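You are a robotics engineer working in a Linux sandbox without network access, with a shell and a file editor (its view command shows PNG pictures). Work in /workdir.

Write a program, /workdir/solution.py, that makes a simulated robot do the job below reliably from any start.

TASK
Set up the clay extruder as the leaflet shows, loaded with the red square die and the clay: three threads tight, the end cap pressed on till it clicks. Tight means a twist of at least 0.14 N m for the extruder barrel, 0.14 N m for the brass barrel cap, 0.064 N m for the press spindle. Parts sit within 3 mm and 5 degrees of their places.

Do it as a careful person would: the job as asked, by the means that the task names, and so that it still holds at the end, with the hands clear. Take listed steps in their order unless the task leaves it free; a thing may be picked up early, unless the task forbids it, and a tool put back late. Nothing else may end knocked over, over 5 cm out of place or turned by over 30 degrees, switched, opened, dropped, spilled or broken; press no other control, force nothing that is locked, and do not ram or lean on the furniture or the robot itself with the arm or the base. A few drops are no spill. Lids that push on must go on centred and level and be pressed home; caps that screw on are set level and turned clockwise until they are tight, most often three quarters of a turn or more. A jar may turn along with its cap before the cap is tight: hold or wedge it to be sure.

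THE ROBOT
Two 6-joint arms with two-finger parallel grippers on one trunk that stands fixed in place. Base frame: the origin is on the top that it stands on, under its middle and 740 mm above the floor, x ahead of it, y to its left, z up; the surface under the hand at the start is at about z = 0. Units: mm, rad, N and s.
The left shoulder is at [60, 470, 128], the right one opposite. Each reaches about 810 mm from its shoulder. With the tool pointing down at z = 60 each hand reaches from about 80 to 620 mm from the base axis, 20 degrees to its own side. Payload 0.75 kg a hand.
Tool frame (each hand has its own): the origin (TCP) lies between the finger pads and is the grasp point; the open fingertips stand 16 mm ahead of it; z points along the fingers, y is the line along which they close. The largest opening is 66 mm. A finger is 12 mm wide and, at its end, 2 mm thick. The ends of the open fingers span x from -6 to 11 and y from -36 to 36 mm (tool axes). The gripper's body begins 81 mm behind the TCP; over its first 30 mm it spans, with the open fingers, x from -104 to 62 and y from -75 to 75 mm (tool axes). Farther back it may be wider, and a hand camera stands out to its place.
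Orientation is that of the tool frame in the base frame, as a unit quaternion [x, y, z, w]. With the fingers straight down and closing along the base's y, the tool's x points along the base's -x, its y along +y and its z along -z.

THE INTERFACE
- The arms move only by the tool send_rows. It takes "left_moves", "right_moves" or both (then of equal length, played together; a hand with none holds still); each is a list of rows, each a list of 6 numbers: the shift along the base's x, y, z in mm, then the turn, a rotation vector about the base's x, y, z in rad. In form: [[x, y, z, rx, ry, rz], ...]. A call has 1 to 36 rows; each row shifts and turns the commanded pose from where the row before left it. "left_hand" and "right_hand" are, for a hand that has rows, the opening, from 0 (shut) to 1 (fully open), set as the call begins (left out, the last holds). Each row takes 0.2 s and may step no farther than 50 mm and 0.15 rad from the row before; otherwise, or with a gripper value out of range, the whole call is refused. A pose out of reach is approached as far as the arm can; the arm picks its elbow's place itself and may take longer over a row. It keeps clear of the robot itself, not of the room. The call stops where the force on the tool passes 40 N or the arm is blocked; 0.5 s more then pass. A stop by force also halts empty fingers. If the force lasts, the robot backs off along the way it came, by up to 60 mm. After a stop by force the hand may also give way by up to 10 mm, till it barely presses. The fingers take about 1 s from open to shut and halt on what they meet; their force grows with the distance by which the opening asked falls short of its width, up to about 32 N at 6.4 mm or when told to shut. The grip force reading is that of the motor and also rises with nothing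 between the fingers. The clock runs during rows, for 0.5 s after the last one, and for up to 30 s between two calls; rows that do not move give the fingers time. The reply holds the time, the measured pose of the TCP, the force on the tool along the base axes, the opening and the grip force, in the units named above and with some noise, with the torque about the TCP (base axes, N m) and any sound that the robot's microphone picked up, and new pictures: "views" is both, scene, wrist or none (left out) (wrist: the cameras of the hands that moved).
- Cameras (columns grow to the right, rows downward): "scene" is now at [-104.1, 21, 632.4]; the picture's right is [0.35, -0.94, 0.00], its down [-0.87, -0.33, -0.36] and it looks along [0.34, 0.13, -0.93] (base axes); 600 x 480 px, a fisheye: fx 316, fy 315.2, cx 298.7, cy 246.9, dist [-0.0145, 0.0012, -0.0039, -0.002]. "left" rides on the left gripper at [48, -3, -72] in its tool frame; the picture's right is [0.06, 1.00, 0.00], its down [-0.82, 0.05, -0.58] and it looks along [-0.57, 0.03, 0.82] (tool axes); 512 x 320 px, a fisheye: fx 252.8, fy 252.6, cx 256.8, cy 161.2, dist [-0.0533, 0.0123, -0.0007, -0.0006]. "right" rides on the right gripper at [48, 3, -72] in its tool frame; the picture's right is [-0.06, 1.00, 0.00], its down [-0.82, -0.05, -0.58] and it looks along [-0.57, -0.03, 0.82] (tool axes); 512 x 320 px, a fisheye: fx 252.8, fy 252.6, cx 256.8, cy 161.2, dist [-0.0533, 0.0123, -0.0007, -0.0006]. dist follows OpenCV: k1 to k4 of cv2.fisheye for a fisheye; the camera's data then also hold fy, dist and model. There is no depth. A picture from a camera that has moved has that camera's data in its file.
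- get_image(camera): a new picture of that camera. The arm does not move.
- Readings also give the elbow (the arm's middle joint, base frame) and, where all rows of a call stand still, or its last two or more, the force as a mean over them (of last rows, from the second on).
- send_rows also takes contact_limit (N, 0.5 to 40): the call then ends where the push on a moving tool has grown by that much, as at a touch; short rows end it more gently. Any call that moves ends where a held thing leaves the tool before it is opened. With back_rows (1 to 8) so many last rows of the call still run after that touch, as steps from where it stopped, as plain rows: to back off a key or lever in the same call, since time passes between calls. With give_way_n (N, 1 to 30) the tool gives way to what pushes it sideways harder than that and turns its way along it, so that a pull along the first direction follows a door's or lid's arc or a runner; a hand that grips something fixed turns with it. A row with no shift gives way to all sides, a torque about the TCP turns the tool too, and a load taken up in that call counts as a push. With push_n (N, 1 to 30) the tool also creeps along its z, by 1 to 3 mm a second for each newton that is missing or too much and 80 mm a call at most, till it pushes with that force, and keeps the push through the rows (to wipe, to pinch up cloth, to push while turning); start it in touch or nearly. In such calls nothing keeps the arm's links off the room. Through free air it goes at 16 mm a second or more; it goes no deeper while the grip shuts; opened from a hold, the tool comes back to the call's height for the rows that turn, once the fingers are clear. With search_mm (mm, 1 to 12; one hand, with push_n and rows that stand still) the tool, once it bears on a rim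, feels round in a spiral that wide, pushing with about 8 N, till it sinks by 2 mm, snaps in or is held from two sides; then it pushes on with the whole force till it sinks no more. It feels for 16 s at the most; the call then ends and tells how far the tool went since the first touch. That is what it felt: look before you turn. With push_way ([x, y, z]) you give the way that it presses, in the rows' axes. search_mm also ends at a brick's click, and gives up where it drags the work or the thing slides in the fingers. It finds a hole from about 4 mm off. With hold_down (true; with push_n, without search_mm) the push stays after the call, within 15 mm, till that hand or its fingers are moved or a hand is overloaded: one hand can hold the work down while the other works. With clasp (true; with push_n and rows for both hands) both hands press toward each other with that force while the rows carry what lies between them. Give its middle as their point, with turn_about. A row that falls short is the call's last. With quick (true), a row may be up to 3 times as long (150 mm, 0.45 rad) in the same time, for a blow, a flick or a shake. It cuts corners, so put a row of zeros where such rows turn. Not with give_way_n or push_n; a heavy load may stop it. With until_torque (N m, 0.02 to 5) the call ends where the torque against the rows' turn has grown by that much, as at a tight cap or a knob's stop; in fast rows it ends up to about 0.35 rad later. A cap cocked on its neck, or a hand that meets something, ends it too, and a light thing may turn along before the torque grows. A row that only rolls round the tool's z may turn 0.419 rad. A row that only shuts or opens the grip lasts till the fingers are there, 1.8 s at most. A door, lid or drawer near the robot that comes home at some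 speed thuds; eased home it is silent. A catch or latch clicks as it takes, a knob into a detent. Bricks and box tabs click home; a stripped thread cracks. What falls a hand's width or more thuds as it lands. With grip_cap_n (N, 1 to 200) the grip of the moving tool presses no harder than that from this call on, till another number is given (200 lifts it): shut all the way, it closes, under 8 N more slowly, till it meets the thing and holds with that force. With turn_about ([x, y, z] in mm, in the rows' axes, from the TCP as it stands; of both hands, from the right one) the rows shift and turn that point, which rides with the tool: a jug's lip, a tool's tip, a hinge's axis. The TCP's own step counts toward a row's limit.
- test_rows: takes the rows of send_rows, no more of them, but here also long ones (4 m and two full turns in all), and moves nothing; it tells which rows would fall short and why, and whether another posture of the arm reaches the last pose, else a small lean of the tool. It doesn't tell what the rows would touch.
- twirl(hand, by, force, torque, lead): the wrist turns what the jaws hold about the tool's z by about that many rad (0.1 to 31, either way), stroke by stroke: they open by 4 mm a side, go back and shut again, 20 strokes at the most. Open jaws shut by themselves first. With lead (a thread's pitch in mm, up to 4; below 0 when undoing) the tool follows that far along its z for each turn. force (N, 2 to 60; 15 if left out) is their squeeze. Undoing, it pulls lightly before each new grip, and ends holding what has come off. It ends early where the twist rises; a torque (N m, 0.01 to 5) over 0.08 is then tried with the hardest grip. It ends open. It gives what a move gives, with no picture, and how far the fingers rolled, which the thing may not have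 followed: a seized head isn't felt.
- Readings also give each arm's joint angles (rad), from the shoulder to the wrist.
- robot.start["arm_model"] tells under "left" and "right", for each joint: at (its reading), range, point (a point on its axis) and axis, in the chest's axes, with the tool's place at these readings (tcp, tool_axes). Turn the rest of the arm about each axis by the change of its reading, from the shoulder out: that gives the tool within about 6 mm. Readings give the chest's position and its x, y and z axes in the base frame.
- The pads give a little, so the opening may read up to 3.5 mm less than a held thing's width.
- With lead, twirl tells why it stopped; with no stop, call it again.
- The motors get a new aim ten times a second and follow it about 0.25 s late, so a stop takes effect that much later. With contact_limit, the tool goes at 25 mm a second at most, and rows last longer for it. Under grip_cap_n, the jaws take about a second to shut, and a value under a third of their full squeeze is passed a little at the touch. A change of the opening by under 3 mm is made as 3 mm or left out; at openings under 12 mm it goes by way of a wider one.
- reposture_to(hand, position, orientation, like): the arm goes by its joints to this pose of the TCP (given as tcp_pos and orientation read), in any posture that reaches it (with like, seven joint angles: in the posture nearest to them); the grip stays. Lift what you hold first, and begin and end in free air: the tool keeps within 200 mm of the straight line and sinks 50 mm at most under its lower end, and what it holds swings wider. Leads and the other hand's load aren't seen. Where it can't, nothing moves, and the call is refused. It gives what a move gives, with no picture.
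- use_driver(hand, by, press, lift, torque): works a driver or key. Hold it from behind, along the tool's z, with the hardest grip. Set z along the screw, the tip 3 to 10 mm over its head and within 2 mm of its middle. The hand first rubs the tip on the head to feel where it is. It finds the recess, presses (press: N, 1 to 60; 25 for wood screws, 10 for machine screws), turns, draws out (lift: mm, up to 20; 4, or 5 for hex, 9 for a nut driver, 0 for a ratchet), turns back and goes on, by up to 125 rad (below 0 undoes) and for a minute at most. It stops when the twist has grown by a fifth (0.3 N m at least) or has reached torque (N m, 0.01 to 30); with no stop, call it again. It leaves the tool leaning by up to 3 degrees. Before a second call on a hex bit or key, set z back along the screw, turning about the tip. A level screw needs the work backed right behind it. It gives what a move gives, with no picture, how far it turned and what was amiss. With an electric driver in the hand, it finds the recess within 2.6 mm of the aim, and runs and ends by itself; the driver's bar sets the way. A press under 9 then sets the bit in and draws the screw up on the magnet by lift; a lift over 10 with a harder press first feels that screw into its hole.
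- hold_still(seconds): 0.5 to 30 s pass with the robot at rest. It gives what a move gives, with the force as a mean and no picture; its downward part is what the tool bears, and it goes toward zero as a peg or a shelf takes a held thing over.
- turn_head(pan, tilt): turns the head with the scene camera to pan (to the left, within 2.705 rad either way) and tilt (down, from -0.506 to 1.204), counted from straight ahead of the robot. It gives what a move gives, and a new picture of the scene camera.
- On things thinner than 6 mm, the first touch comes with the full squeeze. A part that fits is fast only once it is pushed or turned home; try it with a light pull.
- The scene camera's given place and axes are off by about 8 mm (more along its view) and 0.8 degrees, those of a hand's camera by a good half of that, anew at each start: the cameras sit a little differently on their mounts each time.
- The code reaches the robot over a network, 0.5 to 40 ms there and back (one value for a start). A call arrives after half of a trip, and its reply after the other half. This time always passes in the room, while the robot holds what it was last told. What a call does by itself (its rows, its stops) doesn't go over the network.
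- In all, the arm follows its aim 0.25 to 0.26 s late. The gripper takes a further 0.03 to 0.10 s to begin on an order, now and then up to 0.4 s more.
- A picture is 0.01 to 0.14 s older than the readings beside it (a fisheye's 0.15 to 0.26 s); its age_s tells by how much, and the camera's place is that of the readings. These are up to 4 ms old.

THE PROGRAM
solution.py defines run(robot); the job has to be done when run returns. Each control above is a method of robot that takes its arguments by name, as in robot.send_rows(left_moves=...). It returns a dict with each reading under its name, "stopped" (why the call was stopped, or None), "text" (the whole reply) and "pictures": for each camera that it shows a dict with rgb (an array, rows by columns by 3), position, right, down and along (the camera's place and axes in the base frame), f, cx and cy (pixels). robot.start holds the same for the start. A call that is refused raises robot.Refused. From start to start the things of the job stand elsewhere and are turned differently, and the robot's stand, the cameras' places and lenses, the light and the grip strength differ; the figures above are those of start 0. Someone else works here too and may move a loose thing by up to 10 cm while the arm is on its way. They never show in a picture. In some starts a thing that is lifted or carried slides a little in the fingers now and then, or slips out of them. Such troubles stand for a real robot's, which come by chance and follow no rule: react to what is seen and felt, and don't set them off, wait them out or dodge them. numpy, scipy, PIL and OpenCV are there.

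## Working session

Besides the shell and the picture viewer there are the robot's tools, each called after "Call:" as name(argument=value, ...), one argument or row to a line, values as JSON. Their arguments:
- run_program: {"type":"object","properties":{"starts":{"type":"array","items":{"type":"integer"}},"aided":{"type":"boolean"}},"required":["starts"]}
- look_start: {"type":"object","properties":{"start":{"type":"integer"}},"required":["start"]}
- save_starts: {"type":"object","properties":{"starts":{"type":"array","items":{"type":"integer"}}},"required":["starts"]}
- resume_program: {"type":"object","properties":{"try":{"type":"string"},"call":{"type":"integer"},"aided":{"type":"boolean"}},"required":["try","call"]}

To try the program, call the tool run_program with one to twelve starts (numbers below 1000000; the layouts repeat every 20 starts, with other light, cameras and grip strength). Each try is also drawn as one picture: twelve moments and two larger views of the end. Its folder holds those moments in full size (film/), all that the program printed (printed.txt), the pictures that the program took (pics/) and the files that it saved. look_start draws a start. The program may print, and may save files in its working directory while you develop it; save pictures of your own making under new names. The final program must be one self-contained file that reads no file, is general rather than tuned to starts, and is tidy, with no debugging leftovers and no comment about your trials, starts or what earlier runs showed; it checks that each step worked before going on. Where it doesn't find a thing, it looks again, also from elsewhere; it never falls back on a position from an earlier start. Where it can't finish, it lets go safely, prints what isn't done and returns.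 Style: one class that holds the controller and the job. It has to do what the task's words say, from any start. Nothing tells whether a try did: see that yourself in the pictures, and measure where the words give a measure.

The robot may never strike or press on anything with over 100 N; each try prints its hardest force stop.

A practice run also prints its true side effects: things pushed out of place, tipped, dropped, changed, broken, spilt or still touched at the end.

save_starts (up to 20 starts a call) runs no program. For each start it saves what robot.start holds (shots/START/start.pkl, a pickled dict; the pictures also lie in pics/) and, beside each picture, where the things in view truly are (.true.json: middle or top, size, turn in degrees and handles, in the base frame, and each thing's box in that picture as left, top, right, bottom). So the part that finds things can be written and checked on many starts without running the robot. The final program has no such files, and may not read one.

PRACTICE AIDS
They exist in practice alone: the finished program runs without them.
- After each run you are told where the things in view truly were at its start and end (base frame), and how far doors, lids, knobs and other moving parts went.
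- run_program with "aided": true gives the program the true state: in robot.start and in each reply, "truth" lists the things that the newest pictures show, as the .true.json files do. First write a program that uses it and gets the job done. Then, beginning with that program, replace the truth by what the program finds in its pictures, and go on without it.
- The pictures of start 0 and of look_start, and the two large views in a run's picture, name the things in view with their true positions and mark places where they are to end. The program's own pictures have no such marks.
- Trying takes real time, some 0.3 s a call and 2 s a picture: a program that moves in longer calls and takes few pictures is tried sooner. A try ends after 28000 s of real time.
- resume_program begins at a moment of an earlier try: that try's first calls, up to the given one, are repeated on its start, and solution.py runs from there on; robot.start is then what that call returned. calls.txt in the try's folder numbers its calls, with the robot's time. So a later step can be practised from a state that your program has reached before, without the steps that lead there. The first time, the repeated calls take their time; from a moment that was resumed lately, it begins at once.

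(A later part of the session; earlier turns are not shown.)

```bash
cd /workdir/work; cat src/00_geometry.py src/10_shapes.py src/20_things.py
```

```text
"""Sets up the clay extruder as its leaflet shows.

The head camera finds the stand and the parts. Each hand then calibrates itself on the stand, picks a
part under its own camera, measures how the part lies in the fingers and fits it with a gentle push.
Units are mm, rad, N and s; a pose is a 4 x 4 matrix.
"""
from types import SimpleNamespace as Record

import cv2
import numpy as np
from numpy.linalg import norm
from scipy.spatial.transform import Rotation

TURN = 2 * np.pi
UP = np.array([0.0, 0.0, 1.0])


# ---------------------------------------------------------------- poses

def pose(place=(0, 0, 0), turn=np.eye(3)):
    place, turn = np.asarray(place, float), np.asarray(turn, float)
    result = np.zeros(np.broadcast_shapes(place.shape[:-1], turn.shape[:-2]) + (4, 4))
    result[..., :3, :3], result[..., :3, 3], result[..., 3, 3] = turn, place, 1
    return result


def about(axis, angle):
    """The rotation (or many of them) about axis 0, 1 or 2."""
    angle = np.asarray(angle, float)
    i, j = (axis + 1) % 3, (axis + 2) % 3
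    result = np.zeros(angle.shape + (3, 3))
    result[..., axis, axis] = 1
    result[..., i, i] = result[..., j, j] = np.cos(angle)
    result[..., j, i], result[..., i, j] = np.sin(angle), -np.sin(angle)
    return result


def standing(x=0.0, y=0.0, z=0.0, yaw=0.0):
    return pose((x, y, z), about(2, yaw))


def yaw_of(frame):
    return np.arctan2(frame[1, 0] - frame[0, 1], frame[0, 0] + frame[1, 1])


def grounded(frame):
    return standing(*frame[:2, 3], 0, yaw_of(frame))


def inv(frame):
    return np.linalg.inv(frame)


def apply(frame, points):
    return np.asarray(points, float) @ frame[:3, :3].T + frame[:3, 3]


def twist(step):
    """The pose of a shift and a rotation vector."""
    return pose(step[:3], cv2.Rodrigues(np.array(step[3:6], float))[0])


def untwist(frame):
    return np.r_[frame[:3, 3], Rotation.from_matrix(frame[:3, :3]).as_rotvec()]


def row_between(before, after):
    """The shift and the turn, both along the base's axes, from one pose to another."""
    return untwist(pose(after[:3, 3] - before[:3, 3], after[:3, :3] @ before[:3, :3].T))


def wrap(angle, period=TURN):
    return (angle + period / 2) % period - period / 2


def lattice(*axes):
    return np.stack(np.meshgrid(*axes), -1).reshape(-1, len(axes))


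def span(reach, step):
    count = int(reach / step)
    return np.arange(-count, count + 1) * float(step)


# ---------------------------------------------------------------- shapes

def tube(outer, low, high, inner=0.0):
    return Record(kind='tube', outer=outer, inner=inner, low=low, high=high)


def prism(corners, low, high, sharp=True):
    return Record(kind='prism', corners=np.array(corners, float), low=low, high=high, sharp=sharp)


def box(x0, x1, y0, y1, low, high):
    return prism([(x0, y0), (x1, y0), (x1, y1), (x0, y1)], low, high)


def mark(corners, height):
    """A closed line on a level face, such as the edge of a hole."""
    return Record(kind='mark', corners=np.array(corners, float), low=height, high=height, sharp=False)


def ngon(count, radius, phase=0.0, middle=(0, 0)):
    angles = phase + np.arange(count) * TURN / count
    return np.c_[radius * np.cos(angles), radius * np.sin(angles)] + middle


def rounded(half_length, half_width, radius):
    """The corners of an oblong whose own corners are rounded."""
    arc = ngon(8, radius)[:3] + (half_length - radius, half_width - radius)
    half = np.vstack([arc, arc[::-1] * (-1, 1)])
    return np.vstack([half, -half])


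def lifted(solids, height, yaw=0.0):
    result = [Record(**{**vars(s), 'low': s.low + height, 'high': s.high + height}) for s in solids]
    for solid in result:
        if solid.kind != 'tube':
            solid.corners = solid.corners @ about(2, yaw)[:2, :2].T
    return result


def outline(solids, eye, step):
    """Points along the edges and contours that the eye may see, with their directions."""
    points, ways = [], []

    def shares(length):
        count = max(2, int(length / step))
        return (np.arange(count) + 0.5) / count

    def line(start, end):
        way = np.subtract(end, start)
        if norm(way) > 0.5:
            share = shares(norm(way))
            points.append(start + share[:, None] * way)
            ways.append(np.tile(way / norm(way), (len(share), 1)))

    for solid in solids:
        heights = {solid.low, solid.high}
        if solid.kind == 'tube':
            for radius in {solid.inner, solid.outer} - {0}:
                angles = shares(TURN * radius) * TURN
                for z in heights:
                    points.append(np.c_[radius * np.cos(angles), radius * np.sin(angles), np.full(len(angles), z)])
                    ways.append(np.c_[-np.sin(angles), np.cos(angles), 0 * angles])
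            half = np.arccos(solid.outer / max(norm(eye[:2]), solid.outer))
            for angle in np.arctan2(eye[1], eye[0]) + np.array([-half, half]):
                foot = solid.outer * np.array([np.cos(angle), np.sin(angle)])
                line(np.r_[foot, solid.low], np.r_[foot, solid.high])
        else:
            for start, end in zip(solid.corners, np.roll(solid.corners, -1, 0)):
                if solid.sharp:
                    line(np.r_[start, solid.low], np.r_[start, solid.high])
                for z in heights:
                    line(np.r_[start, z], np.r_[end, z])
    return np.vstack(points), np.vstack(ways)


def sides(corners):
    """Outward normals and offsets of a polygon's sides."""
    along = np.roll(corners, -1, 0) - corners
    normals = np.c_[along[:, 1], -along[:, 0]] / norm(along, axis=1)[:, None]
    return normals, (corners * normals).sum(1)


def hidden(solids, points, eye):
    """Tells for each point whether a solid lies between it and the eye."""
    ray = eye - points
    length = norm(ray, axis=1)
    ray = ray / length[:, None] + 1e-9
    result = np.zeros(len(points), bool)
    for solid in solids:
        if solid.kind == 'mark':
            continue
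        ends = (np.array([[solid.low + 0.02], [solid.high - 0.02]]) - points[:, 2]) / ray[:, 2]
        first, last = np.maximum(ends.min(0), 0), np.minimum(ends.max(0), length)
        if solid.kind == 'tube':
            flat = (ray[:, :2] ** 2).sum(1)
            nearest = -(points[:, :2] * ray[:, :2]).sum(1) / flat
            inside = 0
            for radius, sign in ((solid.outer - 0.05, 1), (solid.inner + 0.05, -1)):
                half = np.sqrt(np.maximum(nearest ** 2 + (radius ** 2 - (points[:, :2] ** 2).sum(1)) / flat, 0))
                inside += sign * np.maximum(np.minimum(last, nearest + half) - np.maximum(first, nearest - half), 0)
        else:
            normals, offsets = sides(solid.corners)
            rate = ray[:, :2] @ normals.T + 1e-12
            cross = (offsets - 0.05 - points[:, :2] @ normals.T) / rate
            inside = (np.minimum(last, np.where(rate > 0, cross, np.inf).min(1))
                      - np.maximum(first, np.where(rate < 0, cross, -np.inf).max(1)))
        result |= inside > 0.3
    return result


def distance(solids, points):
    """How far each point lies outside the solids; tubes count as full."""
    result = np.full(points.shape[:-1], np.inf)
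    for solid in solids:
        if solid.kind == 'mark':
            continue
        if solid.kind == 'tube':
            level = np.hypot(points[..., 0], points[..., 1]) - solid.outer
        else:
            normals, offsets = sides(solid.corners)
            level = (points[..., :2] @ normals.T - offsets).max(-1)
        upright = np.maximum(solid.low - points[..., 2], points[..., 2] - solid.high)
        outside = np.hypot(np.maximum(level, 0), np.maximum(upright, 0))
        result = np.minimum(result, outside + np.minimum(np.maximum(level, upright), 0))
    return result


# ---------------------------------------------------------------- the things

def kind(solids, patch, colour, spread, folds=0):
    """A thing as it stands on the table.

    patch is the solid that shows its colour: brightness, red and blue as logarithms against the table.
    folds is its rotational symmetry (0: round).
    """
    return Record(solids=solids, patch=patch, colour=np.array(colour), spread=np.array(spread), folds=folds,
                  height=max(solid.high for solid in solids))


STAND = ([box(-110.2, 59.2, -61.6, 61.6, 0, 8), box(-25.4, 23.8, 27.5, 37.7, 8, 50),
          box(-25.4, 23.8, -37.7, -27.5, 8, 50), tube(41, 50, 60, 12.8), tube(22.8, 60, 68, 18.7)]
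         + [prism(ngon(6, 6, TURN / 12, middle), 8, 11.8) for middle in lattice((-96.1, 46.2), (-49.2, 49.2))])
TRAY = [prism(rounded(65, 25, 5), 0, 18, sharp=False), mark(rounded(62.5, 22.5, 3), 18)]
DIE = tube(17.75, 0, 18)
WHEEL = [prism(ngon(16, np.tile([25.7, 28.8], 8)), 0, 14), mark(ngon(6, 6.05, TURN / 4), 14)]
SPINDLE = [tube(5.1, 0, 50), tube(10.7, 50, 65.3), prism(ngon(6, 5.6), 65.3, 79.5), tube(3.4, 79.5, 89)]
BLOCK = box(-30, 30, -30, 30, 0, 32)
SPINDLE_IN_BLOCK = 6.0
LEAFLET_LEAN = np.arctan2(145, 265)
LEAFLET_FACE = pose((-86, 0, 0), about(1, LEAFLET_LEAN - TURN / 4))
LEAFLET_SHEET = box(0, 302, -210, 210, -1, 0)
LEAFLET_GROUND = box(-95, 600, -225, 225, -1, 300)

KINDS = {
    'stand': kind(STAND, STAND[0], (-0.36, -0.44, -0.02), (0.3, 0.16, 0.12), folds=1),
    'tray': kind(TRAY, TRAY[0], (0.4, -0.05, 0.11), (0.16, 0.07, 0.08), folds=2),
    'block': kind([BLOCK], BLOCK, (0.1, 0.13, -0.19), (0.25, 0.06, 0.08), folds=4),
    'cap': kind([tube(28.8, 0, 14.7), tube(15.7, 14.7, 36, 5.3)], tube(28, 0, 15),
                (-0.35, 0.17, -0.62), (0.3, 0.09, 0.17)),
    'wheel': kind(WHEEL, tube(27, 0, 14), (-0.72, -0.05, 0.14), (0.22, 0.07, 0.09), folds=2),
    'barrel': kind([tube(27.7, 0, 10.2, 18.2), tube(23.15, 10.2, 88, 18.2)], tube(17.5, 88, 88),
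                   (-0.72, -0.04, 0.11), (0.3, 0.07, 0.09)),
    'clay': kind([tube(17.5, 0, 49)], tube(17.5, 0, 49), (-0.15, 0.37, -0.09), (0.25, 0.08, 0.07)),
    'die': kind([DIE, mark(ngon(4, 9), 18)], DIE, (-0.17, 0.65, 0.04), (0.27, 0.16, 0.07), folds=4),
    'round die': kind([DIE], DIE, (-0.15, -0.28, 0.45), (0.27, 0.11, 0.14)),
    'triangle die': kind([DIE], DIE, (0.0, 0.1, -0.58), (0.25, 0.07, 0.16)),
    'piston': kind([tube(18.1, 0, 12), tube(6.5, 12, 32)], tube(18.1, 0, 12), (0.36, -0.05, 0.11), (0.2, 0.07, 0.08)),
    'end cap': kind([tube(10, 0, 13.5), mark(ngon(20, 8), 15.5)], tube(10, 0, 14),
                    (-0.11, 0.51, -0.17), (0.25, 0.11, 0.07)),
    'spindle': kind(SPINDLE, SPINDLE[1], (-0.2, -0.04, 0.1), (0.35, 0.06, 0.07), folds=6),
}


def on_table(name, doubt):
    """How doubtful the pose of a thing is that stands on the table within about so many mm."""
    return doubt, doubt, 0.2, 0.002, 0.002, 0.1 if KINDS[name].folds else 1e-4


def on_extruder(name):
    """How doubtful the pose of a part is that has been set on the extruder."""
    if name == 'tray':
        return 4, 2, 0.3, 0.005, 0.005, 0.04
    return 0.5, 0.5, 3, 0.02, 0.02, 0.1 if KINDS[name].folds else 1e-4


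def breadth(name):
    """How far a thing reaches from its axis."""
    return norm(outline(KINDS[name].solids, UP, 16)[0][:, :2], axis=1).max()


def step_of(tips, width, force, touch, rest, seat, ways=0, behind=0.0, pitch=0.0, twist_needed=0.0):
    """How a part is gripped and fitted.

    tips: height of the fingertips above its foot; ways: the number of ways round to grip it (0: any);
    behind: how far behind its middle it is gripped. The heights of its foot on the extruder: touch, where it
    can first bear on a rim; rest, where the hand sets it down; seat, where it ends.
    """
    return Record(tips=tips, width=width, force=force, touch=touch, rest=rest, seat=seat, ways=ways, behind=behind,
                  pitch=pitch, twist_needed=twist_needed)


STEPS = {
    'tray': step_of(10.5, 50, 25, 8, 8, 8, ways=2, behind=32),
    'die': step_of(10, 35.5, 20, 68, 61.5, 60),
    'barrel': step_of(60, 46.3, 32, 68, 66, 60, pitch=2, twist_needed=0.14),
    'clay': step_of(36, 35, 5, 148, 114, 78),
    'piston': step_of(15, 13, 20, 148, 133, 128),
    'cap': step_of(19, 31.4, 32, 148, 145, 139, pitch=2, twist_needed=0.14),
    'spindle': step_of(51, 21.4, 32, 175, 174, 162, pitch=3, twist_needed=0.064),
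    'wheel': step_of(2.5, 56, 20, 251, 228, 228, ways=8),
    'end cap': step_of(3, 19.6, 25, 251, 244.5, 242.5),
}
TILTS = (0.0, 0.13, 0.26, 0.39, 0.52)
TRAY_SEAT, TRAY_SLIDE = -32.6, 82.0
TRAY_LANE = [box(-195, -100, -42, 42, 0, 100)]
TABLE = [box(-2000, 2000, -2000, 2000, -100, 0)]
TABLE_POINTS = lattice(np.arange(40, 480, 8), np.arange(-440, 440, 8), [0])
EXACT = (0.15, 0.15, 0.15, 0.001, 0.001, 0.001)
FASTENED = ('barrel', 'cap', 'spindle', 'end cap')
FREE_TWIST = 0.06


def resting(name, yaw=0.0):
    """Where the hand sets a part down, in the stand's axes, for one turn or many."""
    return pose((TRAY_SEAT * (name == 'tray'), 0, STEPS[name].rest), about(2, yaw))


def entering(name, yaw=0.0):
    """Where a part's fitting begins."""
    return pose(((TRAY_SEAT - TRAY_SLIDE) * (name == 'tray'), 0, STEPS[name].touch + 6), about(2, yaw))


def headroom(name):
    """How far over its grasp the hand clears a part."""
    return KINDS[name].height - STEPS[name].tips + 10
```

```bash
cd /workdir/work; cat src/30_vision.py src/40_arm.py
```

```text
# ---------------------------------------------------------------- pictures

def make_view(picture):
    """A picture as brightness, red and blue in logarithms, with its lens and a mask of what is of no use."""
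    logs = np.log(cv2.GaussianBlur(picture['rgb'].astype(np.float32), (0, 0), 0.7) + 20)
    height, width = logs.shape[:2]
    rows, columns = np.mgrid[:height, :width]
    mask = np.hypot(columns - width / 2, rows - height / 2) > picture['f']
    mask[:3] = mask[-3:] = mask[:, :3] = mask[:, -3:] = True
    left, _, right = np.linalg.svd(np.c_[picture['right'], picture['down'], picture['along']])
    return Record(tones=np.dstack([logs.mean(2), logs[..., 0] - logs[..., 1], logs[..., 2] - logs[..., 1]]),
                  focal=np.array([picture['f'], picture['fy']]), middle=np.array([picture['cx'], picture['cy']]),
                  bend=picture['dist'], mask=mask.astype(np.uint8), given=pose(picture['position'], left @ right),
                  flows={}, table=None)


def project(view, points):
    """Pixels of points that are given in the fisheye's own axes."""
    radius = np.hypot(points[..., 0], points[..., 1]) + 1e-9
    angle = np.minimum(np.arctan2(radius, points[..., 2]), 1.5)
    scale = angle * np.polyval(np.r_[view.bend[::-1], 1], angle ** 2) / radius
    return view.middle + view.focal * points[..., :2] * scale[..., None]


def read_at(image, pixels, outside=0):
    """The image's values at a table (rows by columns by 2) of pixels."""
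    return cv2.remap(image, pixels.astype(np.float32), None, cv2.INTER_LINEAR, borderValue=outside)


def silhouette(view, frame, solids):
    """The pixels that the solids cover; frame is their pose in the camera's axes."""
    image = np.zeros_like(view.mask)
    for solid in solids:
        points = apply(frame, outline([solid], inv(frame)[:3, 3], 4)[0])
        if (points[:, 2] > 0).sum() > 2:
            pixels = project(view, points[points[:, 2] > 0])
            cv2.fillConvexPoly(image, cv2.convexHull(pixels.round().astype(np.int32)), 1)
    return image


def grown(image, pixels):
    return cv2.dilate(image, cv2.getStructuringElement(cv2.MORPH_ELLIPSE, (2 * pixels + 1,) * 2))


def table_tones(view):
    """What the bare table would look like at each pixel, with its light and shade."""
    if view.table is None:
        pixels = project(view, apply(inv(view.camera(view.eye.state)), TABLE_POINTS))[None]
        usual = np.median(read_at(view.tones, pixels)[read_at(view.mask, pixels, 1) == 0], 0)
        apart = view.tones - usual
        bare = ((norm(apart[..., 1:], axis=2) < 0.05) & (view.mask == 0)).astype(np.float32)
        shade, weight = (cv2.GaussianBlur(image, (0, 0), 25) for image in (bare * apart[..., 0], bare))
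        view.table = usual + (shade / (weight + 0.02))[..., None] * (1, 0, 0)
    return view.table


def likeness(view, thing):
    """How well each pixel has the thing's colour, from 0 to 1."""
    apart = (((view.tones - table_tones(view) - thing.colour) / thing.spread) ** 2).sum(2)
    return ((view.mask == 0) / (1 + (apart / 4.5) ** 3)).astype(np.float32)


def colour_score(view, frame, thing):
    """The share of the thing's colour inside its patch, less that around the thing."""
    like, free = likeness(view, thing), view.mask == 0
    patch = silhouette(view, frame, [thing.patch]) > 0
    whole = silhouette(view, frame, thing.solids)
    around = (grown(whole, 5) > grown(whole, 1)) & free
    if (patch & free).sum() < max(10, 0.3 * patch.sum()) or not around.any():
        return 0.0
    return like[patch & free].mean() - like[around].mean()


def edges_of(view, frame, solids, step, blockers=()):
    """The visible edge points of solids: their places, pixels, normals in the picture and weights.

    Solids that are given as a pair of arrays are ready points and directions.
    Blockers are pairs of solids and their pose in the camera's axes.
    """
    if isinstance(solids, tuple):
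        points, ways = solids
        keep = np.ones(len(points), bool)
    else:
        points, ways = outline(solids, inv(frame)[:3, 3], step)
        keep = ~hidden(solids, points, inv(frame)[:3, 3])
    for others, where in blockers:
        keep &= ~hidden(others, apply(inv(where) @ frame, points), inv(where)[:3, 3])
    pixels = project(view, apply(frame, points))
    along = (project(view, apply(frame, points + 0.1 * ways)) - pixels) * 10 * step
    length = norm(along, axis=1) + 1e-9
    keep &= read_at(view.mask, pixels[None], 1)[0] == 0
    normals = np.c_[-along[:, 1], along[:, 0]] / length[:, None]
    return points[keep], pixels[keep], normals[keep], np.minimum(length[keep] / 4, 1)


def flow(view, blur):
    """The blurred field of edge directions, as doubled angles."""
    if blur not in view.flows:
        dx, dy = (cv2.Sobel(view.tones, cv2.CV_32F, *order) / 8 for order in ((1, 0), (0, 1)))
        xx, xy, yy = (dx * dx).sum(2), (dx * dy).sum(2), (dy * dy).sum(2)
        strength = np.sqrt(xx + yy) + 1e-6
        gain = (view.mask == 0) / strength / (strength + 0.04)
        view.flows[blur] = cv2.GaussianBlur(np.dstack([(xx - yy) * gain, 2 * xy * gain]), (0, 0), blur)
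    return view.flows[blur]


def shift_scores(view, frame, solids, shifts, blur, blockers=()):
    """How well the solids' edges lie on the picture's, for each shift along their own axes."""
    points, _, normals, weights = edges_of(view, frame, solids, 4, blockers)
    if len(points) < 5:
        return np.zeros(len(shifts))
    doubled = np.c_[normals[:, 0] ** 2 - normals[:, 1] ** 2, 2 * normals.prod(1)] * weights[:, None] / weights.sum()
    return np.concatenate([
        np.einsum('spk,pk->s', read_at(flow(view, blur), project(view, apply(frame, points + some[:, None]))), doubled)
        for some in np.array_split(shifts, 1 + len(shifts) // 500)])


def best_shift(view, frame, solids, cov, blur, blockers):
    """The shift, among those that the covariance allows, which lays the edges best on the picture's."""
    eye = inv(frame)[:3, 3]
    step = 1.2 * blur * max(norm(eye), 60) / view.focal[0]
    axes = np.linalg.svd(eye[None])[2]
    reaches = 3 * np.sqrt(np.diag(axes @ cov @ axes.T))
    shifts = lattice(span(reaches[0], 2.5 * step), span(reaches[1], step), span(reaches[2], step)) @ axes
    unlikely = np.einsum('si,ij,sj->s', shifts, np.linalg.inv(cov + step ** 2 / 4 * np.eye(3)), shifts)
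    shifts, unlikely = shifts[unlikely < 10], unlikely[unlikely < 10]
    return shifts[(shift_scores(view, frame, solids, shifts, blur, blockers) * (1 - 0.015 * unlikely)).argmax()], step


def nearest_edges(view, pixels, normals, reach):
    """For each pixel the offset along its normal to the likeliest edge, and that edge's strength."""
    offsets = np.arange(-reach - 1.5, reach + 1.6, 0.5)
    line = pixels[:, None] + offsets[:, None] * normals[:, None]
    aside = 1.5 * np.c_[normals[:, 1], -normals[:, 0]][:, None]
    profile = sum(cv2.remap(view.tones, (line + side * aside).astype(np.float32), None, cv2.INTER_CUBIC,
                            borderMode=cv2.BORDER_REPLICATE) for side in (-1, 0, 1)) / 3
    slope = norm(profile[:, 4:] - profile[:, :-4], axis=2) / 2
    before, here, after, offsets = slope[:, :-2], slope[:, 1:-1], slope[:, 2:], offsets[3:-3]
    merit = ((here >= before) & (here > after) & (read_at(view.mask, line[:, 3:-3], 1) == 0)) * np.minimum(here, 0.08)
    merit = merit * np.exp(-0.5 * (offsets / (0.6 * reach)) ** 2)
    best = np.arange(len(pixels)), merit.argmax(1)
    fraction = 0.25 * (before - after)[best] / np.minimum((before - 2 * here + after)[best], -1e-9)
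    found = merit[best] > 0
    return np.where(found, offsets[best[1]] + fraction, 0), np.where(found, here[best], 0)


def slopes(place, state):
    """The twist of the pose place(state) per unit of each number of the state."""
    back = inv(place(state))
    steps = np.array([back @ place(state + step) - np.eye(4) for step in 1e-5 * np.eye(len(state))]) / 1e-5
    return np.vstack([steps[:, :3, 3].T, steps[:, 2, 1], steps[:, 0, 2], steps[:, 1, 0]])


def fit(view, solids, place, mean, cov, reaches, blockers=()):
    """Fits the solids' edges to the picture. place(state) is their pose in the camera's axes.

    The state has a Gaussian prior. After a coarse search the edges are sought within each of the reaches
    (pixels) in turn. Gives the new state, its covariance, the share of edges found, how much was seen and
    how odd the state is by the prior.
    """
    prior, moves = np.linalg.inv(cov), slopes(place, mean)[:3]
    spread = moves @ cov @ moves.T
    shift, coarseness = best_shift(view, place(mean), solids, spread, reaches[0] / 3, blockers)
    state = mean + cov @ moves.T @ np.linalg.solve(spread + coarseness ** 2 / 12 * np.eye(3), shift)
    for reach in reaches:
        frame = place(state)
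        points, pixels, normals, weights = edges_of(view, frame, solids, 2, blockers)
        if weights.sum() < 4:
            return Record(state=mean, cov=cov, found=0.0, seen=0.0, odd=0.0)
        offsets, strength = nearest_edges(view, pixels, normals, reach)
        rates = np.stack([((project(view, apply(frame @ twist(step), points)) - pixels) * normals).sum(1) / 1e-5
                          for step in 1e-5 * np.eye(6)], 1) @ slopes(place, state)
        trust = weights * np.clip((strength - 0.012) / 0.04, 0, 1) * min(2, 120 / weights.sum())
        step = np.zeros(len(state))
        for _ in range(4):
            pull = rates.T * trust / (1 + ((rates @ step - offsets) / (0.25 * reach)) ** 2) ** 1.5
            step = np.linalg.solve(pull @ rates + prior, pull @ offsets - prior @ (state - mean))
        state += step
    good = (abs(rates @ step - offsets) < 1) & (strength > 0.02)
    return Record(state=state, cov=np.linalg.inv(pull @ rates + prior), found=weights @ good / weights.sum(),
                  seen=weights.sum(), odd=np.sqrt((state - mean) @ prior @ (state - mean)))


def colour_peaks(view, thing, leaflet, count):
    """Standing poses where the thing's footprint best covers its colour, clear of the leaflet's pictures."""
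    cell, patch = 2.5, thing.patch
    xs, ys = np.arange(-130, 620, cell), np.arange(-580, 580, cell)
    ground = np.dstack([*np.meshgrid(xs, ys), np.full((len(ys), len(xs)), 0.3 * patch.low + 0.7 * patch.high)])
    chart = read_at(likeness(view, thing), project(view, apply(inv(view.camera(view.eye.state)), ground)))
    chart[distance([LEAFLET_GROUND], apply(inv(leaflet), ground)) < 0] = 0
    size = patch.outer if patch.kind == 'tube' else norm(patch.corners, axis=1).max()
    cells = np.dstack(np.meshgrid(span(size + 12, cell), span(size + 12, cell), [(patch.low + patch.high) / 2]))
    yaws = [0.0] if patch.kind == 'tube' else span(min(np.pi / thing.folds, TURN / 4), TURN / 36)
    scores = []
    for yaw in yaws:
        gap = distance([patch], cells @ about(2, yaw))
        inside, around = gap <= 0, (gap > 4) & (gap < 11)
        scores.append(cv2.filter2D(chart, -1, inside / inside.sum() - 0.5 * around / around.sum()))
    best, which = np.max(scores, 0), np.argmax(scores, 0)
    peaks = []
    while len(peaks) < count and best.max() > 0.12:
        row, column = np.unravel_index(best.argmax(), best.shape)
        peaks.append(standing(xs[column], ys[row], 0, yaws[which[row, column]]))
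        cv2.circle(best, (int(column), int(row)), int(max(size, 20) / cell), 0, -1)
    return peaks


# ---------------------------------------------------------------- the arms

UPPER_ARM, FOREARM, HAND = 306.0, 300.0, 200.0
LINK_TO_TOOL = about(1, TURN / 4)
DOWN = about(1, np.pi)
JOINT_RANGE = np.array([[-2.9, 0.2, -2.7, -1.3, 0.35, -2.9], [2.9, 2.2, -0.36, 1.3, 2.1, 2.9]])
FULL_OPENING = 66.0
PINCH = np.array([2.5, 0.0, 10.0])
STIFFNESS = np.array([43, 265, 227, 10.4, 37, 10.4])
STILL = [0.0] * 6
WRIST_HOP = np.array([0, 0, 0, 0.007, 0.007, 0])
LOCAL_ERROR = np.array([0.7, 0.7, 0.7, 0.005, 0.005, 0.005])

# Straight edges of a finger in tool axes, y from its inner face: start, end and number of points.
FINGER_EDGES = [((7.77, 0.40, 17.21), (0.89, 0.12, 16.38), 6), ((-1.40, 0.29, 13.87), (-25.03, 6.99, -53.56), 30),
                ((9.56, 1.18, 15.81), (16.96, 18.34, -22.02), 24), ((8.59, 4.27, -28.0), (11.18, 5.85, -42.09), 10),
                ((12.45, 6.10, -44.36), (20.41, 7.02, -52.84), 8)]
FINGER_OUTLINE = np.array([(9.25, 0.46, 17.39), (-0.59, 0.06, 16.2), (-27.74, 7.76, -61.31), (-27.74, 60, -61.31),
                           (33, 60, -45), (30, 20, -45), (19.53, 24.3, -35.16)])

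# Balls (x, y, z, radius) that fill a finger and the rest of the hand.
FINGER_BALLS = np.array([(0.5, 1.3, 15.5, 1.3), (4.5, 1.3, 15.5, 1.3), (8.3, 1.3, 15.8, 1.3), (0, 3, 8, 3),
                         (8, 3, 8, 3), (-2, 5.5, -3, 5), (8, 5.5, -3, 5), (-5, 10, -18, 8), (8, 10, -18, 8),
                         (-9, 15, -37, 11), (9, 15, -37, 11), (-14, 20, -60, 15), (12, 20, -60, 15)])
HAND_BALLS = np.array([(x, y, -103, 24) for x in (-12, 12) for y in (-55, -28, 0, 28, 55)]
                      + [(52, 0, -80, 18), (-50, 0, -115, 32), (-80, 0, -120, 34), (0, 0, -150, 45), (0, 0, -200, 45)])


def forward(shoulder, joints):
    """The tool's pose and the elbow's place for one posture or many."""
    turn = about(2, joints[..., 0]) @ about(1, -joints[..., 1])
    elbow = shoulder + UPPER_ARM * turn[..., 0]
    turn = turn @ about(1, -joints[..., 2])
    wrist = elbow + FOREARM * turn[..., 0]
    turn = turn @ about(0, joints[..., 3]) @ about(1, joints[..., 4]) @ about(0, joints[..., 5])
    return pose(wrist + HAND * turn[..., 0], turn @ LINK_TO_TOOL), elbow


def inverse(shoulder, tools):
    """The postures for tool poses; out of reach, the arm is given as stretched."""
    wrist = tools[..., :3, 3] - HAND * tools[..., :3, 2] - shoulder
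    bend = np.arccos(np.clip(((wrist ** 2).sum(-1) - UPPER_ARM ** 2 - FOREARM ** 2) / (2 * UPPER_ARM * FOREARM), -1, 1))
    swing = np.arctan2(wrist[..., 1], wrist[..., 0])
    rise = (np.arctan2(wrist[..., 2], norm(wrist[..., :2], axis=-1))
            + np.arctan2(FOREARM * np.sin(bend), UPPER_ARM + FOREARM * np.cos(bend)))
    rest = about(1, rise - bend) @ about(2, -swing) @ tools[..., :3, :3] @ LINK_TO_TOOL.T
    return np.stack([swing, rise, -bend, np.arctan2(rest[..., 1, 0], -rest[..., 2, 0]),
                     np.arccos(np.clip(rest[..., 0, 0], -1, 1)), np.arctan2(rest[..., 0, 1], rest[..., 0, 2])], -1)


def within_range(joints, margin=0.0):
    return ((joints > JOINT_RANGE[0] + margin) & (joints < JOINT_RANGE[1] - margin)).all(-1)


def awkwardness(joints):
    """What a posture costs: a stretched elbow and a twisted wrist are avoided."""
    cost = (4 * np.maximum(joints[..., 2] + 0.75, 0) + 0.5 * joints[..., 3] ** 2 + 0.12 * joints[..., 5] ** 2
            + np.maximum(abs(joints[..., 5]) - 2.3, 0))
    return np.where(within_range(joints, 0.04), cost, np.inf)


def lead(joints, way):
    """By how much the command has to lead each joint, for its sag and for its friction in the way that it moves."""
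    upper, fore = np.cos(joints[1]), np.cos(joints[1] + joints[2])
    sag = np.array([0, 13.5 * upper + 6.5 * fore, 9.5 * fore, 0, 0, 0])
    return (sag + way * np.array([1.8, 9.5 * upper + 7 * fore, 5.0, 2.4, 1.6, 2.0])) / 1000


def pointing(azimuth, tilt):
    """The tool's turn with the camera behind it as seen along the azimuth and the fingers tilted ahead."""
    return about(2, azimuth) @ about(1, -np.asarray(tilt)) @ DOWN


def grasp_of(step, azimuth, tilt):
    """The tool's pose in a part's axes, for one azimuth or many."""
    height = step.tips + 7.4 * np.cos(tilt) + 6.8 * np.sin(tilt)
    return pose(turn=about(2, azimuth)) @ pose((-step.behind, 0, height), pointing(0, tilt)) @ pose(-PINCH)


def raised(frames, height):
    return pose(height * UP) @ frames


def both_fingers(points, opening):
    one = np.array(points, float)
    one[:, 1] += opening / 2
    other = one.copy()
    other[:, 1] *= -1
    return np.vstack([one, other])


def finger_edges(opening):
    points = np.vstack([np.linspace(*edge) for edge in FINGER_EDGES])
    ways = np.vstack([np.tile(np.subtract(end, start), (count, 1)) for start, end, count in FINGER_EDGES])
    return both_fingers(points, opening), both_fingers(ways / norm(ways, axis=1)[:, None], 0)


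def finger_mask(view, mount, opening):
    image = np.zeros_like(view.mask)
    rim = np.vstack(np.linspace(FINGER_OUTLINE, np.roll(FINGER_OUTLINE, -1, 0), 8, axis=1))
    for finger in np.split(both_fingers(rim, opening), 2):
        cv2.fillPoly(image, [project(view, apply(inv(mount), finger)).round().astype(np.int32)], 1)
    return grown(image, 3)


def nominal_mount(side):
    """The hand camera's pose in tool axes as drawn; side is 1 on the left and -1 on the right."""
    along = np.array([-0.573, 0.035 * side, 0.819])
    right = np.array([0.06 * side, 0.998, 0.0])
    right -= along * (right @ along)
    turn = np.c_[right, np.cross(along, right), along]
    return pose((48, -3 * side, -71), turn / norm(turn, axis=0))
```

```bash
cd /workdir/work; cat src/50_motion.py src/60_seeing.py
```

```text
# ---------------------------------------------------------------- the controller and the job

class ExtruderJob:
    """Controller and job. A step that goes wrong raises RuntimeError and is tried afresh."""

    def __init__(self, robot):
        self.robot = robot
        self.reply = robot.start
        self.arms = [self.new_arm('left', 1), self.new_arm('right', -1)]
        self.head = Record(state=np.zeros(6), cov=np.diag([5, 5, 9, 0.01, 0.01, 0.01]) ** 2)
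        self.stand = None
        self.leaflet = None
        self.places = {}
        self.fitted = {}
        self.fastened = set()
        self.moved = set()
        self.refuted = []
        self.spindle_in_block = True
        self.informed = False

    def new_arm(self, name, side):
        """An arm's state holds its joints' offsets, its shoulder's shift and a small local error of the tool."""
        shoulder = np.add(self.reply['chest position'], self.reply['arm_model'][name]['point'][1])
        doubt = np.r_[0.025, 0.02, 0.02, 0.05, 0.05, 0.05, 12, 12, 1, LOCAL_ERROR]
        arm = Record(name=name, side=side, shoulder=shoulder, mount=nominal_mount(side), calibrated=False,
                     state=np.zeros(15), cov=np.diag(doubt ** 2), way=np.zeros(6), bias=np.zeros(6),
                     anchored=False, held=None, grip=None, shunned=[])
        arm.seen_from = self.posture(arm)
        arm.command = self.aim(arm, arm.seen_from)
        return arm

    # -------- where the arm is

    def other(self, arm):
        return self.arms[arm is self.arms[0]]

    def posture(self, arm):
        turn = Rotation.from_quat(self.reply[arm.name + '_orientation']).as_matrix()
        return inverse(arm.shoulder, pose(self.reply[arm.name + '_tcp_pos'], turn))

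    def opening(self, arm):
        return self.reply[arm.name + '_opening']

    def tool(self, arm, joints=None, state=None):
        """The tool's true pose for postures as they are read."""
        joints = self.posture(arm) if joints is None else joints
        state = arm.state if state is None else state
        return forward(arm.shoulder + state[6:9], joints + state[:6])[0] @ twist(state[9:])

    def postures(self, arm, tools):
        """The postures, as they are read, for true poses of the tool."""
        return inverse(arm.shoulder + arm.state[6:9], tools @ inv(twist(arm.state[9:]))) - arm.state[:6]

    def balls(self, arm, joints, opening, load=None):
        """Middles (postures by balls by 3) and radii of balls that fill the arm and the balls of its load."""
        joints = np.atleast_2d(joints)
        tools, elbows = forward(arm.shoulder + arm.state[6:9], joints + arm.state[:6])
        hand = np.vstack([both_fingers(FINGER_BALLS, opening), HAND_BALLS] + ([] if load is None else [load]))
        wrists = tools[:, :3, 3] - HAND * tools[:, :3, 2]
        links = np.hstack([np.linspace(arm.shoulder, elbows, 8, axis=1)[:, 2:], np.linspace(elbows, wrists, 8, axis=1)])
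        middles = hand[:, :3] @ tools[:, :3, :3].swapaxes(1, 2) + tools[:, None, :3, 3]
        return np.hstack([middles, links]), np.r_[hand[:, 3], np.full(links.shape[1], 38)]

    # -------- what is in the way

    def stack(self):
        """The solids of the stand and of the parts on its axis."""
        return STAND + [solid for name, seat in self.fitted.items() if name != 'tray'
                        for solid in lifted(KINDS[name].solids, seat[2, 3], yaw_of(seat))]

    def mounted(self, name):
        """Tells whether a part that is not yet fitted already sits on the extruder."""
        return name in self.places and self.places[name][2, 3] > 7

    def things(self, skip=()):
        """Solids and pose of the extruder and of all that stands on the table."""
        found = [(KINDS[name].solids, where) for name, where in self.places.items() if name not in skip]
        if 'tray' in self.fitted:
            found.append((TRAY, self.stand @ self.fitted['tray']))
        if self.stand is not None and 'stand' not in skip:
            found.append((self.stack(), self.stand))
        return found

    def obstacles(self, arm, skip=()):
        """The things, the other hand, the arms' feet, the head's post and the leaflet."""
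        found = self.things(skip) + [
            ([tube(105, -20, 400)], pose(self.tool(self.other(arm))[:3, 3])),
            ([tube(100, 0, 120)], standing(*self.other(arm).shoulder[:2])),
            ([tube(104, 0, 66)], standing(*arm.shoulder[:2])),
            ([tube(40, 0, 88)], pose()), ([tube(20, 0, 560)], pose((6, 0, 90), about(1, -0.36)))]
        if self.leaflet is not None:
            found += [([LEAFLET_SHEET], self.leaflet @ LEAFLET_FACE), ([box(0, 96, -210, 210, 0, 150)], self.leaflet)]
        return found

    def clearance(self, arm, joints, opening, obstacles, load=None):
        """For each posture the least gap between the arm and the obstacles."""
        middles, radii = self.balls(arm, joints, opening, load)
        gaps = [distance(solids, apply(inv(where), middles)) - radii for solids, where in obstacles]
        return np.min(gaps, axis=(0, 2))

    def load(self, arm):
        """Balls in tool axes that outline the held part."""
        if arm.held is None:
            return None
        points = outline(KINDS[arm.held].solids, UP, 16)[0]
        return np.c_[apply(arm.grip, points), np.zeros(len(points))]

    # -------- moving

    @staticmethod
    def aim(arm, joints, extra=0.0):
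        """The command at which the arm comes to rest in a posture."""
        return forward(arm.shoulder, joints + lead(joints, arm.way) + arm.bias + extra)[0]

    def send(self, arm, rows, **options):
        """Sends rows and keeps track of the commanded pose. Gives the reason of a stop."""
        rows = [[float(value) for value in row] for row in rows]
        self.reply = self.robot.send_rows(**{arm.name + '_moves': rows}, **options)
        if arm.held == 'end cap' and any(sound in str(self.reply.get('heard')) for sound in ('snap', 'click')):
            self.fastened.add(arm.held)
        for step in map(twist, rows):
            arm.command = pose(step[:3, 3] + arm.command[:3, 3], step[:3, :3] @ arm.command[:3, :3])
        stopped = self.reply['stopped'] or next((key for key in self.reply if 'out of reach' in key), None)
        if stopped:
            arm.way, arm.bias, arm.anchored = np.zeros(6), np.zeros(6), False
            arm.command = self.aim(arm, self.posture(arm))
        return stopped

    def follow(self, arm, path, ease=1, push=0.0, **options):
        """Moves through the postures. The command leads each joint by its sag and its friction.

        With push the soft joints are wound up on the way, till the tool presses down with that force.
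        """
        last, before, rows = self.posture(arm), arm.command, []
        rates = self.tool(arm)[:3, :3] @ slopes(lambda some: self.tool(arm, some), last)[:3]
        wound = -push * rates[2] / 1000 / STIFFNESS
        for joints in path:
            moving = abs(joints - last) > 0.0007
            arm.way, last = np.where(moving, np.sign(joints - last), arm.way), np.where(moving, joints, last)
            after = self.aim(arm, last, wound)
            step = row_between(before, after)
            count = ease + int(max(norm(step[:3]) / 48, norm(step[3:]) / 0.145))
            rows += [step / count] * count
            before = after
        rows.append(STILL)
        for first in range(0, len(rows), 36):
            stopped = self.send(arm, rows[first:first + 36], **options)
            if stopped:
                return stopped
        return None

    def falls_short(self, arm, path):
        """Asks the robot whether its own body or its reach would keep the arm off a path."""
        commands = [arm.command] + [self.aim(arm, joints) for joints in path]
        rows = [row_between(before, after).tolist() for before, after in zip(commands, commands[1:])]
        return any('fall short' in key for key in self.robot.test_rows(**{arm.name + '_moves': rows}))

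    def lag(self, arm):
        """How far each joint trails its command beyond what sag and friction explain."""
        joints = self.posture(arm)
        return inverse(arm.shoulder, arm.command) - joints - lead(joints, arm.way) - arm.bias

    def glide(self, arm, path, ease=1):
        """Follows a path that is meant to be free, and learns what is left of the joints' lag."""
        stopped = self.follow(arm, path, ease)
        if stopped:
            raise RuntimeError(f'the {arm.name} arm was stopped: {stopped}')
        if arm.anchored:
            arm.bias = np.clip(arm.bias + self.lag(arm), -0.06, 0.06)
        else:
            arm.command = self.aim(arm, self.posture(arm))

    def relax(self, arm):
        """Takes the push off the hand where it is."""
        arm.way = np.zeros(6)
        self.follow(arm, [self.posture(arm)], ease=2)

    def line(self, arm, goal, pace):
        """The postures of a straight way to the goal in steps of so many mm."""
        start = self.tool(arm)
        way = untwist(inv(start) @ goal)
        count = 1 + int(max(norm(way[:3]) / pace, norm(way[3:]) / 0.1))
        path = self.postures(arm, np.array([start @ twist(way * (i + 1) / count) for i in range(count)]))
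        if not within_range(path, -0.1).all():
            raise RuntimeError(f'the {arm.name} arm cannot reach along its way')
        return path

    def rise(self, arm, height, pace=12):
        """Lifts the hand straight up, as far of the height as it reaches."""
        tools = pose(np.outer(np.linspace(0, height, 1 + int(np.ceil(height / pace)))[1:], UP)) @ self.tool(arm)
        path = self.postures(arm, tools)
        self.glide(arm, path[np.cumprod(within_range(path, -0.08)) > 0])

    def settle(self, arm, goal, point=PINCH, tolerance=0.8):
        """Brings a point of the tool over its place at the goal.

        The last millimetres are left to the wrist, which hops there, since its joints stick at small steps.
        """
        for _ in range(7):
            joints = self.posture(arm)
            now = self.tool(arm, joints) @ pose(point)
            miss, lean = apply(goal, point) - now[:3, 3], untwist(goal @ inv(now))[3:]
            if norm(miss[:2]) > 3 or abs(miss[2]) > 2.5 or norm(lean) > 0.025:
                step = self.postures(arm, goal) - joints
                self.glide(arm, [joints + step * (abs(step) > 0.002)], ease=3)
            elif norm(miss[:2]) > tolerance:
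                rates = now[:2, :3] @ slopes(lambda some: self.tool(arm, some) @ pose(point), joints)[:3, 3:5]
                trimmed = joints + np.r_[0, 0, 0, np.linalg.solve(rates, miss[:2]), 0]
                self.glide(arm, [trimmed + WRIST_HOP, trimmed + WRIST_HOP, trimmed])
            else:
                break

    def leg(self, arm, start, end, pace):
        """Postures from start to end, by the joints, about so many mm apart."""
        rough = self.tool(arm, np.linspace(start, end, 6))
        length = norm(np.diff(rough[:, :3, 3], axis=0), axis=1).sum()
        turn = abs(end - start)[[0, 3, 5]].sum()
        return np.linspace(start, end, 2 + int(max(length, 200 * turn) / pace))[1:]

    def travel(self, arm, goal):
        """Goes to a posture by the shortest way that keeps well clear of everything."""
        start, load, opening = self.posture(arm), self.load(arm), self.opening(arm)
        obstacles = self.obstacles(arm) + [(TABLE, pose())]
        ends = self.tool(arm, np.array([start, goal]))
        end_gaps = self.clearance(arm, [start, goal], opening, obstacles, load)

        def shortfall(first, last):
            path = self.leg(arm, first, last, 20)
            apart = norm(self.tool(arm, path)[:, None, :3, 3] - ends[:, :3, 3], axis=2)
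            wanted = np.minimum(30, (end_gaps - 3 + 0.25 * apart).min(1))
            return max(0, (wanted - self.clearance(arm, path, opening, obstacles, load)).max())

        def detours(joints, tool):
            inward = np.r_[arm.shoulder[:2] - tool[:2, 3], 0]
            moves = lattice((0, 35, 80, 130, 190, 250), (0, 70, 140, 220))[1:] @ [UP, inward / norm(inward)]
            vias = self.postures(arm, pose(moves) @ tool)
            return [(joints, 0)] + [(via, shortfall(joints, via)) for via in vias[within_range(vias)]]

        def length(way):
            return norm(np.diff(self.tool(arm, np.array(way))[:, :3, 3], axis=0), axis=1).sum()

        best, least = [start, goal], shortfall(start, goal)
        if least > 0:
            outward, homeward = detours(start, ends[0]), detours(goal, ends[1])
            options = [([start, first, last, goal], max(a, b)) for first, a in outward for last, b in homeward]
            for way, short in sorted(options, key=lambda option: length(option[0])):
                if short < least:
                    short = max(short, shortfall(way[1], way[2]))
                    if short < least:
                        best, least = way, short
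        if least > 15:
            raise RuntimeError(f'the {arm.name} arm has no free way')
        arm.bias = np.zeros(6)
        self.glide(arm, np.vstack([self.leg(arm, a, b, 28) for a, b in zip(best, best[1:])]))

    def park(self, arm):
        goal = self.postures(arm, pose((300, 400 * arm.side, 240), pointing(-0.3 * arm.side, 0)))
        if abs(goal - self.posture(arm)).max() > 0.15:
            self.travel(arm, goal)
        if not arm.anchored:
            arm.command, arm.anchored = forward(arm.shoulder, goal)[0], True
            self.reply = self.robot.reposture_to(
                hand=arm.name, position=arm.command[:3, 3].tolist(), like=list(self.reply[arm.name + '_joint angles']),
                orientation=Rotation.from_matrix(arm.command[:3, :3]).as_quat().tolist())

    def set_fingers(self, arm, opening, **options):
        options[arm.name + '_hand'] = float(np.clip(opening / FULL_OPENING, 0, 1))
        self.send(arm, [STILL], **options)

    # -------- seeing

    def bare_view(self, arm):
        self.send(arm, [STILL], views='wrist')
        return make_view(self.reply['pictures'][arm.name])

    def hand_view(self, arm):
        """A picture by the hand's camera, with the fingers masked."""
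        view = self.bare_view(arm)
        joints = self.posture(arm)
        keep = np.r_[np.ones(9), np.full(6, np.exp(-norm(joints - arm.seen_from) / 0.6))]
        arm.state, arm.seen_from = keep * arm.state, joints
        arm.cov = np.outer(keep, keep) * arm.cov + np.diag((1.01 - keep ** 2) * np.r_[np.zeros(9), LOCAL_ERROR] ** 2)
        view.eye, view.camera = arm, lambda state: self.tool(arm, joints, state) @ arm.mount
        view.mask |= finger_mask(view, arm.mount, self.opening(arm))
        return view

    def head_view(self, pan):
        """A picture by the head's camera, with the robot's own body masked."""
        self.reply = self.robot.turn_head(pan=pan, tilt=1.2)
        view = make_view(self.robot.get_image(camera='scene')['pictures']['scene'])
        view.eye, view.camera = self.head, lambda state: view.given @ twist(state)
        back = inv(view.camera(self.head.state))
        for arm in self.arms:
            middles, radii = self.balls(arm, self.posture(arm), self.opening(arm))
            middles = apply(back, middles[0])
            sizes = view.focal[0] * (radii + 8) / norm(middles, axis=1)
            for pixel, size in zip(project(view, middles), sizes):
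                cv2.circle(view.mask, (int(pixel[0]), int(pixel[1])), int(size), 1, -1)
            view.mask |= silhouette(view, back @ standing(*arm.shoulder[:2]), [tube(100, 0, 60)])
        view.mask |= silhouette(view, back, [tube(45, 0, 80)])
        return view

    @staticmethod
    def cover(view, things):
        """Masks things that are known."""
        for solids, where in things:
            view.mask |= silhouette(view, inv(view.camera(view.eye.state)) @ where, solids)

    def register(self, view, solids, where, doubt, reaches, others=()):
        """Fits solids at about a pose, and the camera's own state with them. The doubt is that of the pose."""
        size, back = len(view.eye.state), inv(view.camera(view.eye.state))

        def place(state):
            return inv(view.camera(state[:size])) @ where @ twist(state[size:])

        cov = np.diag(np.r_[np.zeros(size), doubt] ** 2)
        cov[:size, :size] = view.eye.cov
        near = [(some, back @ at) for some, at in others if norm((at - where)[:2, 3]) < 220]
        result = fit(view, solids, place, np.r_[view.eye.state, np.zeros(6)], cov, reaches, near)
        result.pose, result.frame = where @ twist(result.state[size:]), place(result.state)
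        return result

    @staticmethod
    def learn(view, result):
        """Keeps what a good fit tells about the camera."""
        size = len(view.eye.state)
        view.eye.state, view.eye.cov = result.state[:size], result.cov[:size, :size]

    def fit_mount(self, arm):
        """Finds how the hand's camera sits, from the fingers' edges at three openings."""
        state, cov = np.zeros(6), np.diag([3, 3, 5, 0.005, 0.005, 0.005]) ** 2
        for opening in (40, 20, FULL_OPENING):
            self.set_fingers(arm, opening)
            view = self.bare_view(arm)
            result = fit(view, finger_edges(self.opening(arm)), lambda some: inv(nominal_mount(arm.side) @ twist(some)),
                         state, cov, (7, 4, 3, 2))
            if result.found > 0.6:
                state, cov = result.state, result.cov
        arm.mount = nominal_mount(arm.side) @ twist(state)

    def sight_stand(self, view, reaches=(5, 3, 2, 2)):
        """Corrects the camera's state by the extruder as it stands. Tells whether that was seen."""
        result = self.register(view, self.stack(), self.stand, EXACT, reaches, self.things(skip=('stand',)))
        if result.found > 0.45:
            self.learn(view, result)
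        return result.found > 0.45

    def viewpoints(self, arm, target, distances):
        """Postures above all loose things from which the hand's camera looks at a point, best first."""
        toward = np.arctan2(*(target - arm.shoulder)[1::-1])
        options = lattice(toward + span(1.6, 0.4), (0, 0.25, 0.5, 0.75), distances)
        cameras = pose(target, pointing(options[:, 0], options[:, 1]) @ arm.mount[:3, :3] @ about(0, 0.2))
        joints = self.postures(arm, cameras @ pose(np.outer(-options[:, 2], UP)) @ inv(arm.mount))
        cost = awkwardness(joints) + options[:, 2] / 100
        cost[self.clearance(arm, joints, FULL_OPENING, self.obstacles(arm) + [(TABLE, standing(z=70))]) < 40] = np.inf
        return joints[np.argsort(cost)[:np.isfinite(cost).sum()]]

    def look_round(self, arm, target, distances, count):
        """Yields pictures of a point from postures that differ as much as can be."""
        self.park(self.other(arm))
        options, used = self.viewpoints(arm, target, distances), []
        for _ in range(min(count, len(options))):
            novelty = np.min([norm(options - old, axis=1) for old in used], 0) if used else 0
            used.append(options[np.argmax(novelty - np.linspace(0, 0.5, len(options)))])
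            self.travel(arm, used[-1])
            yield self.hand_view(arm)

    def calibrate(self, arm):
        """Learns how the hand's camera sits and, from the stand, the errors of the arm's readings."""
        self.fit_mount(arm)
        seen = 0
        for view in self.look_round(arm, apply(self.stand, (-15, 0, 35)), (210, 250, 290), 8):
            seen += self.sight_stand(view, (9, 7, 5, 3, 2, 2))
            if seen == 4:
                arm.calibrated = True
                return
        raise RuntimeError(f'the {arm.name} hand does not see the stand')

    def measure(self, view, name, doubt):
        """Corrects a thing's place by a hand's picture. Tells whether it was seen there."""
        thing, others = KINDS[name], self.things(skip=(name,))
        result = self.register(view, thing.solids, self.places[name], doubt, (4, 3, 2, 2), others)
        if result.found > 0.4 and name in ('die', 'wheel', 'spindle'):
            result = self.register(view, thing.solids, self.turned_right(view, thing, result), doubt, (3, 2, 2), others)
        if result.found > 0.5:
            self.learn(view, result)
            self.places[name] = result.pose
        return result.found > 0.5

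    @staticmethod
    def turned_right(view, thing, result):
        """The fitted pose, turned so that the thing's hole or hexagon lies on the picture's edges."""
        yaws, shifts = span(np.pi / thing.folds, 0.04), lattice(span(0.4, 0.4), span(0.4, 0.4), [0])
        frames = result.frame @ pose(turn=about(2, yaws))
        scores = sum(np.array([shift_scores(view, frame, [solid], shifts, 0.8, [(thing.solids, frame)]).max()
                               for frame in frames]) for solid in thing.solids if solid.kind != 'tube')
        return result.pose @ standing(yaw=yaws[scores.argmax()])

    # -------- finding things

    def seek(self, view, name):
        """Where a kind of thing stands on the table by its colour and its edges, or None."""
        thing, best, least = KINDS[name], None, 0.75
        for peak in colour_peaks(view, thing, self.leaflet, 4):
            result = self.register(view, thing.solids, peak, on_table(name, 4), (4, 3, 2, 2))
            colour = colour_score(view, result.frame, thing)
            score = result.found + 0.6 * colour
            score -= 0.2 * any(other == name and norm((old - result.pose)[:2, 3]) < 10 for other, old in self.refuted)
            if colour > 0.2 and score > least:
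                best, least = grounded(result.pose), score
        return best

    def note(self, view, names):
        """Notes the places of those of the things that a picture shows. Gives the names of the others."""
        self.cover(view, self.things(skip=names))
        for name in list(names):
            where = self.seek(view, name)
            if where is not None:
                self.put(name, where)
                self.cover(view, [(KINDS[name].solids, where)])
                names = [other for other in names if other != name]
        return names

    def put(self, name, where):
        """Notes a thing's place; the spindle goes with its block till it is drawn out."""
        self.places[name] = where
        if name == 'block' and self.spindle_in_block:
            self.places['spindle'] = where @ standing(z=SPINDLE_IN_BLOCK)

    def find_leaflet(self, view):
        """The pose at which the leaflet's sheet best covers what is white."""
        white = view.tones[..., 0] > np.median(table_tones(view)[..., 0]) + 0.25
        paper = np.where(view.mask, 0.4, cv2.morphologyEx(white.astype(np.uint8), cv2.MORPH_CLOSE, np.ones((7, 7))))
        back = inv(view.camera(self.head.state))
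        sheet = apply(LEAFLET_FACE, lattice(np.linspace(-60, 360, 29), np.linspace(-270, 270, 37), [0]))
        inside = distance([LEAFLET_SHEET], apply(inv(LEAFLET_FACE), sheet)) < 0.1
        best = np.array([600.0, 0.0, 0.0])
        for steps in ((32, 60, 0.12), (8, 12, 0.03), (2, 3, 0.01)):
            options = best + lattice(*(span(5 * step, step) for step in steps))
            points = np.array([apply(back @ standing(x, y, 0, yaw), sheet) for x, y, yaw in options])
            best = options[(read_at(paper, project(view, points)) @ (2.0 * inside - 1)).argmax()]
        return standing(best[0], best[1], 0, best[2])

    def survey(self):
        """Finds the stand and the loose things with the head's camera. What is hidden now keeps its place."""
        names = [name for name in KINDS if name not in ('stand', 'spindle', *self.fitted) and not self.mounted(name)]
        for pan in (0.0, 0.6, -0.6):
            view = self.head_view(pan)
            if self.stand is None:
                self.leaflet = self.find_leaflet(view)
                self.stand = self.seek(view, 'stand')
            if self.stand is not None:
                self.sight_stand(view, (3, 2, 2))
                names = self.note(view, names)
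            if not self.missing():
                break
        if self.stand is None:
            raise RuntimeError('the stand is not seen')

    def missing(self):
        """The things whose places are not known."""
        return [name for name in KINDS if name not in ('stand', 'spindle', *self.fitted, *self.places)]

    def search(self):
        """Looks for missing things with the hands' cameras, first where the extruder hides the table from the head."""
        behind = self.stand[:3, 3] * (1 + 110 / norm(self.stand[:3, 3]))
        for target in [behind, *lattice((400, 220, 60), (150, -150, 330, -330), [0])]:
            for arm in sorted(self.arms, key=lambda some: -some.side * target[1])[:1 + (target is behind)]:
                if any(name not in self.fitted and name not in self.places for name in STEPS):
                    for view in self.look_round(arm, target, (260, 300), 1):
                        self.sight_stand(view)
                        self.note(view, self.missing())
```

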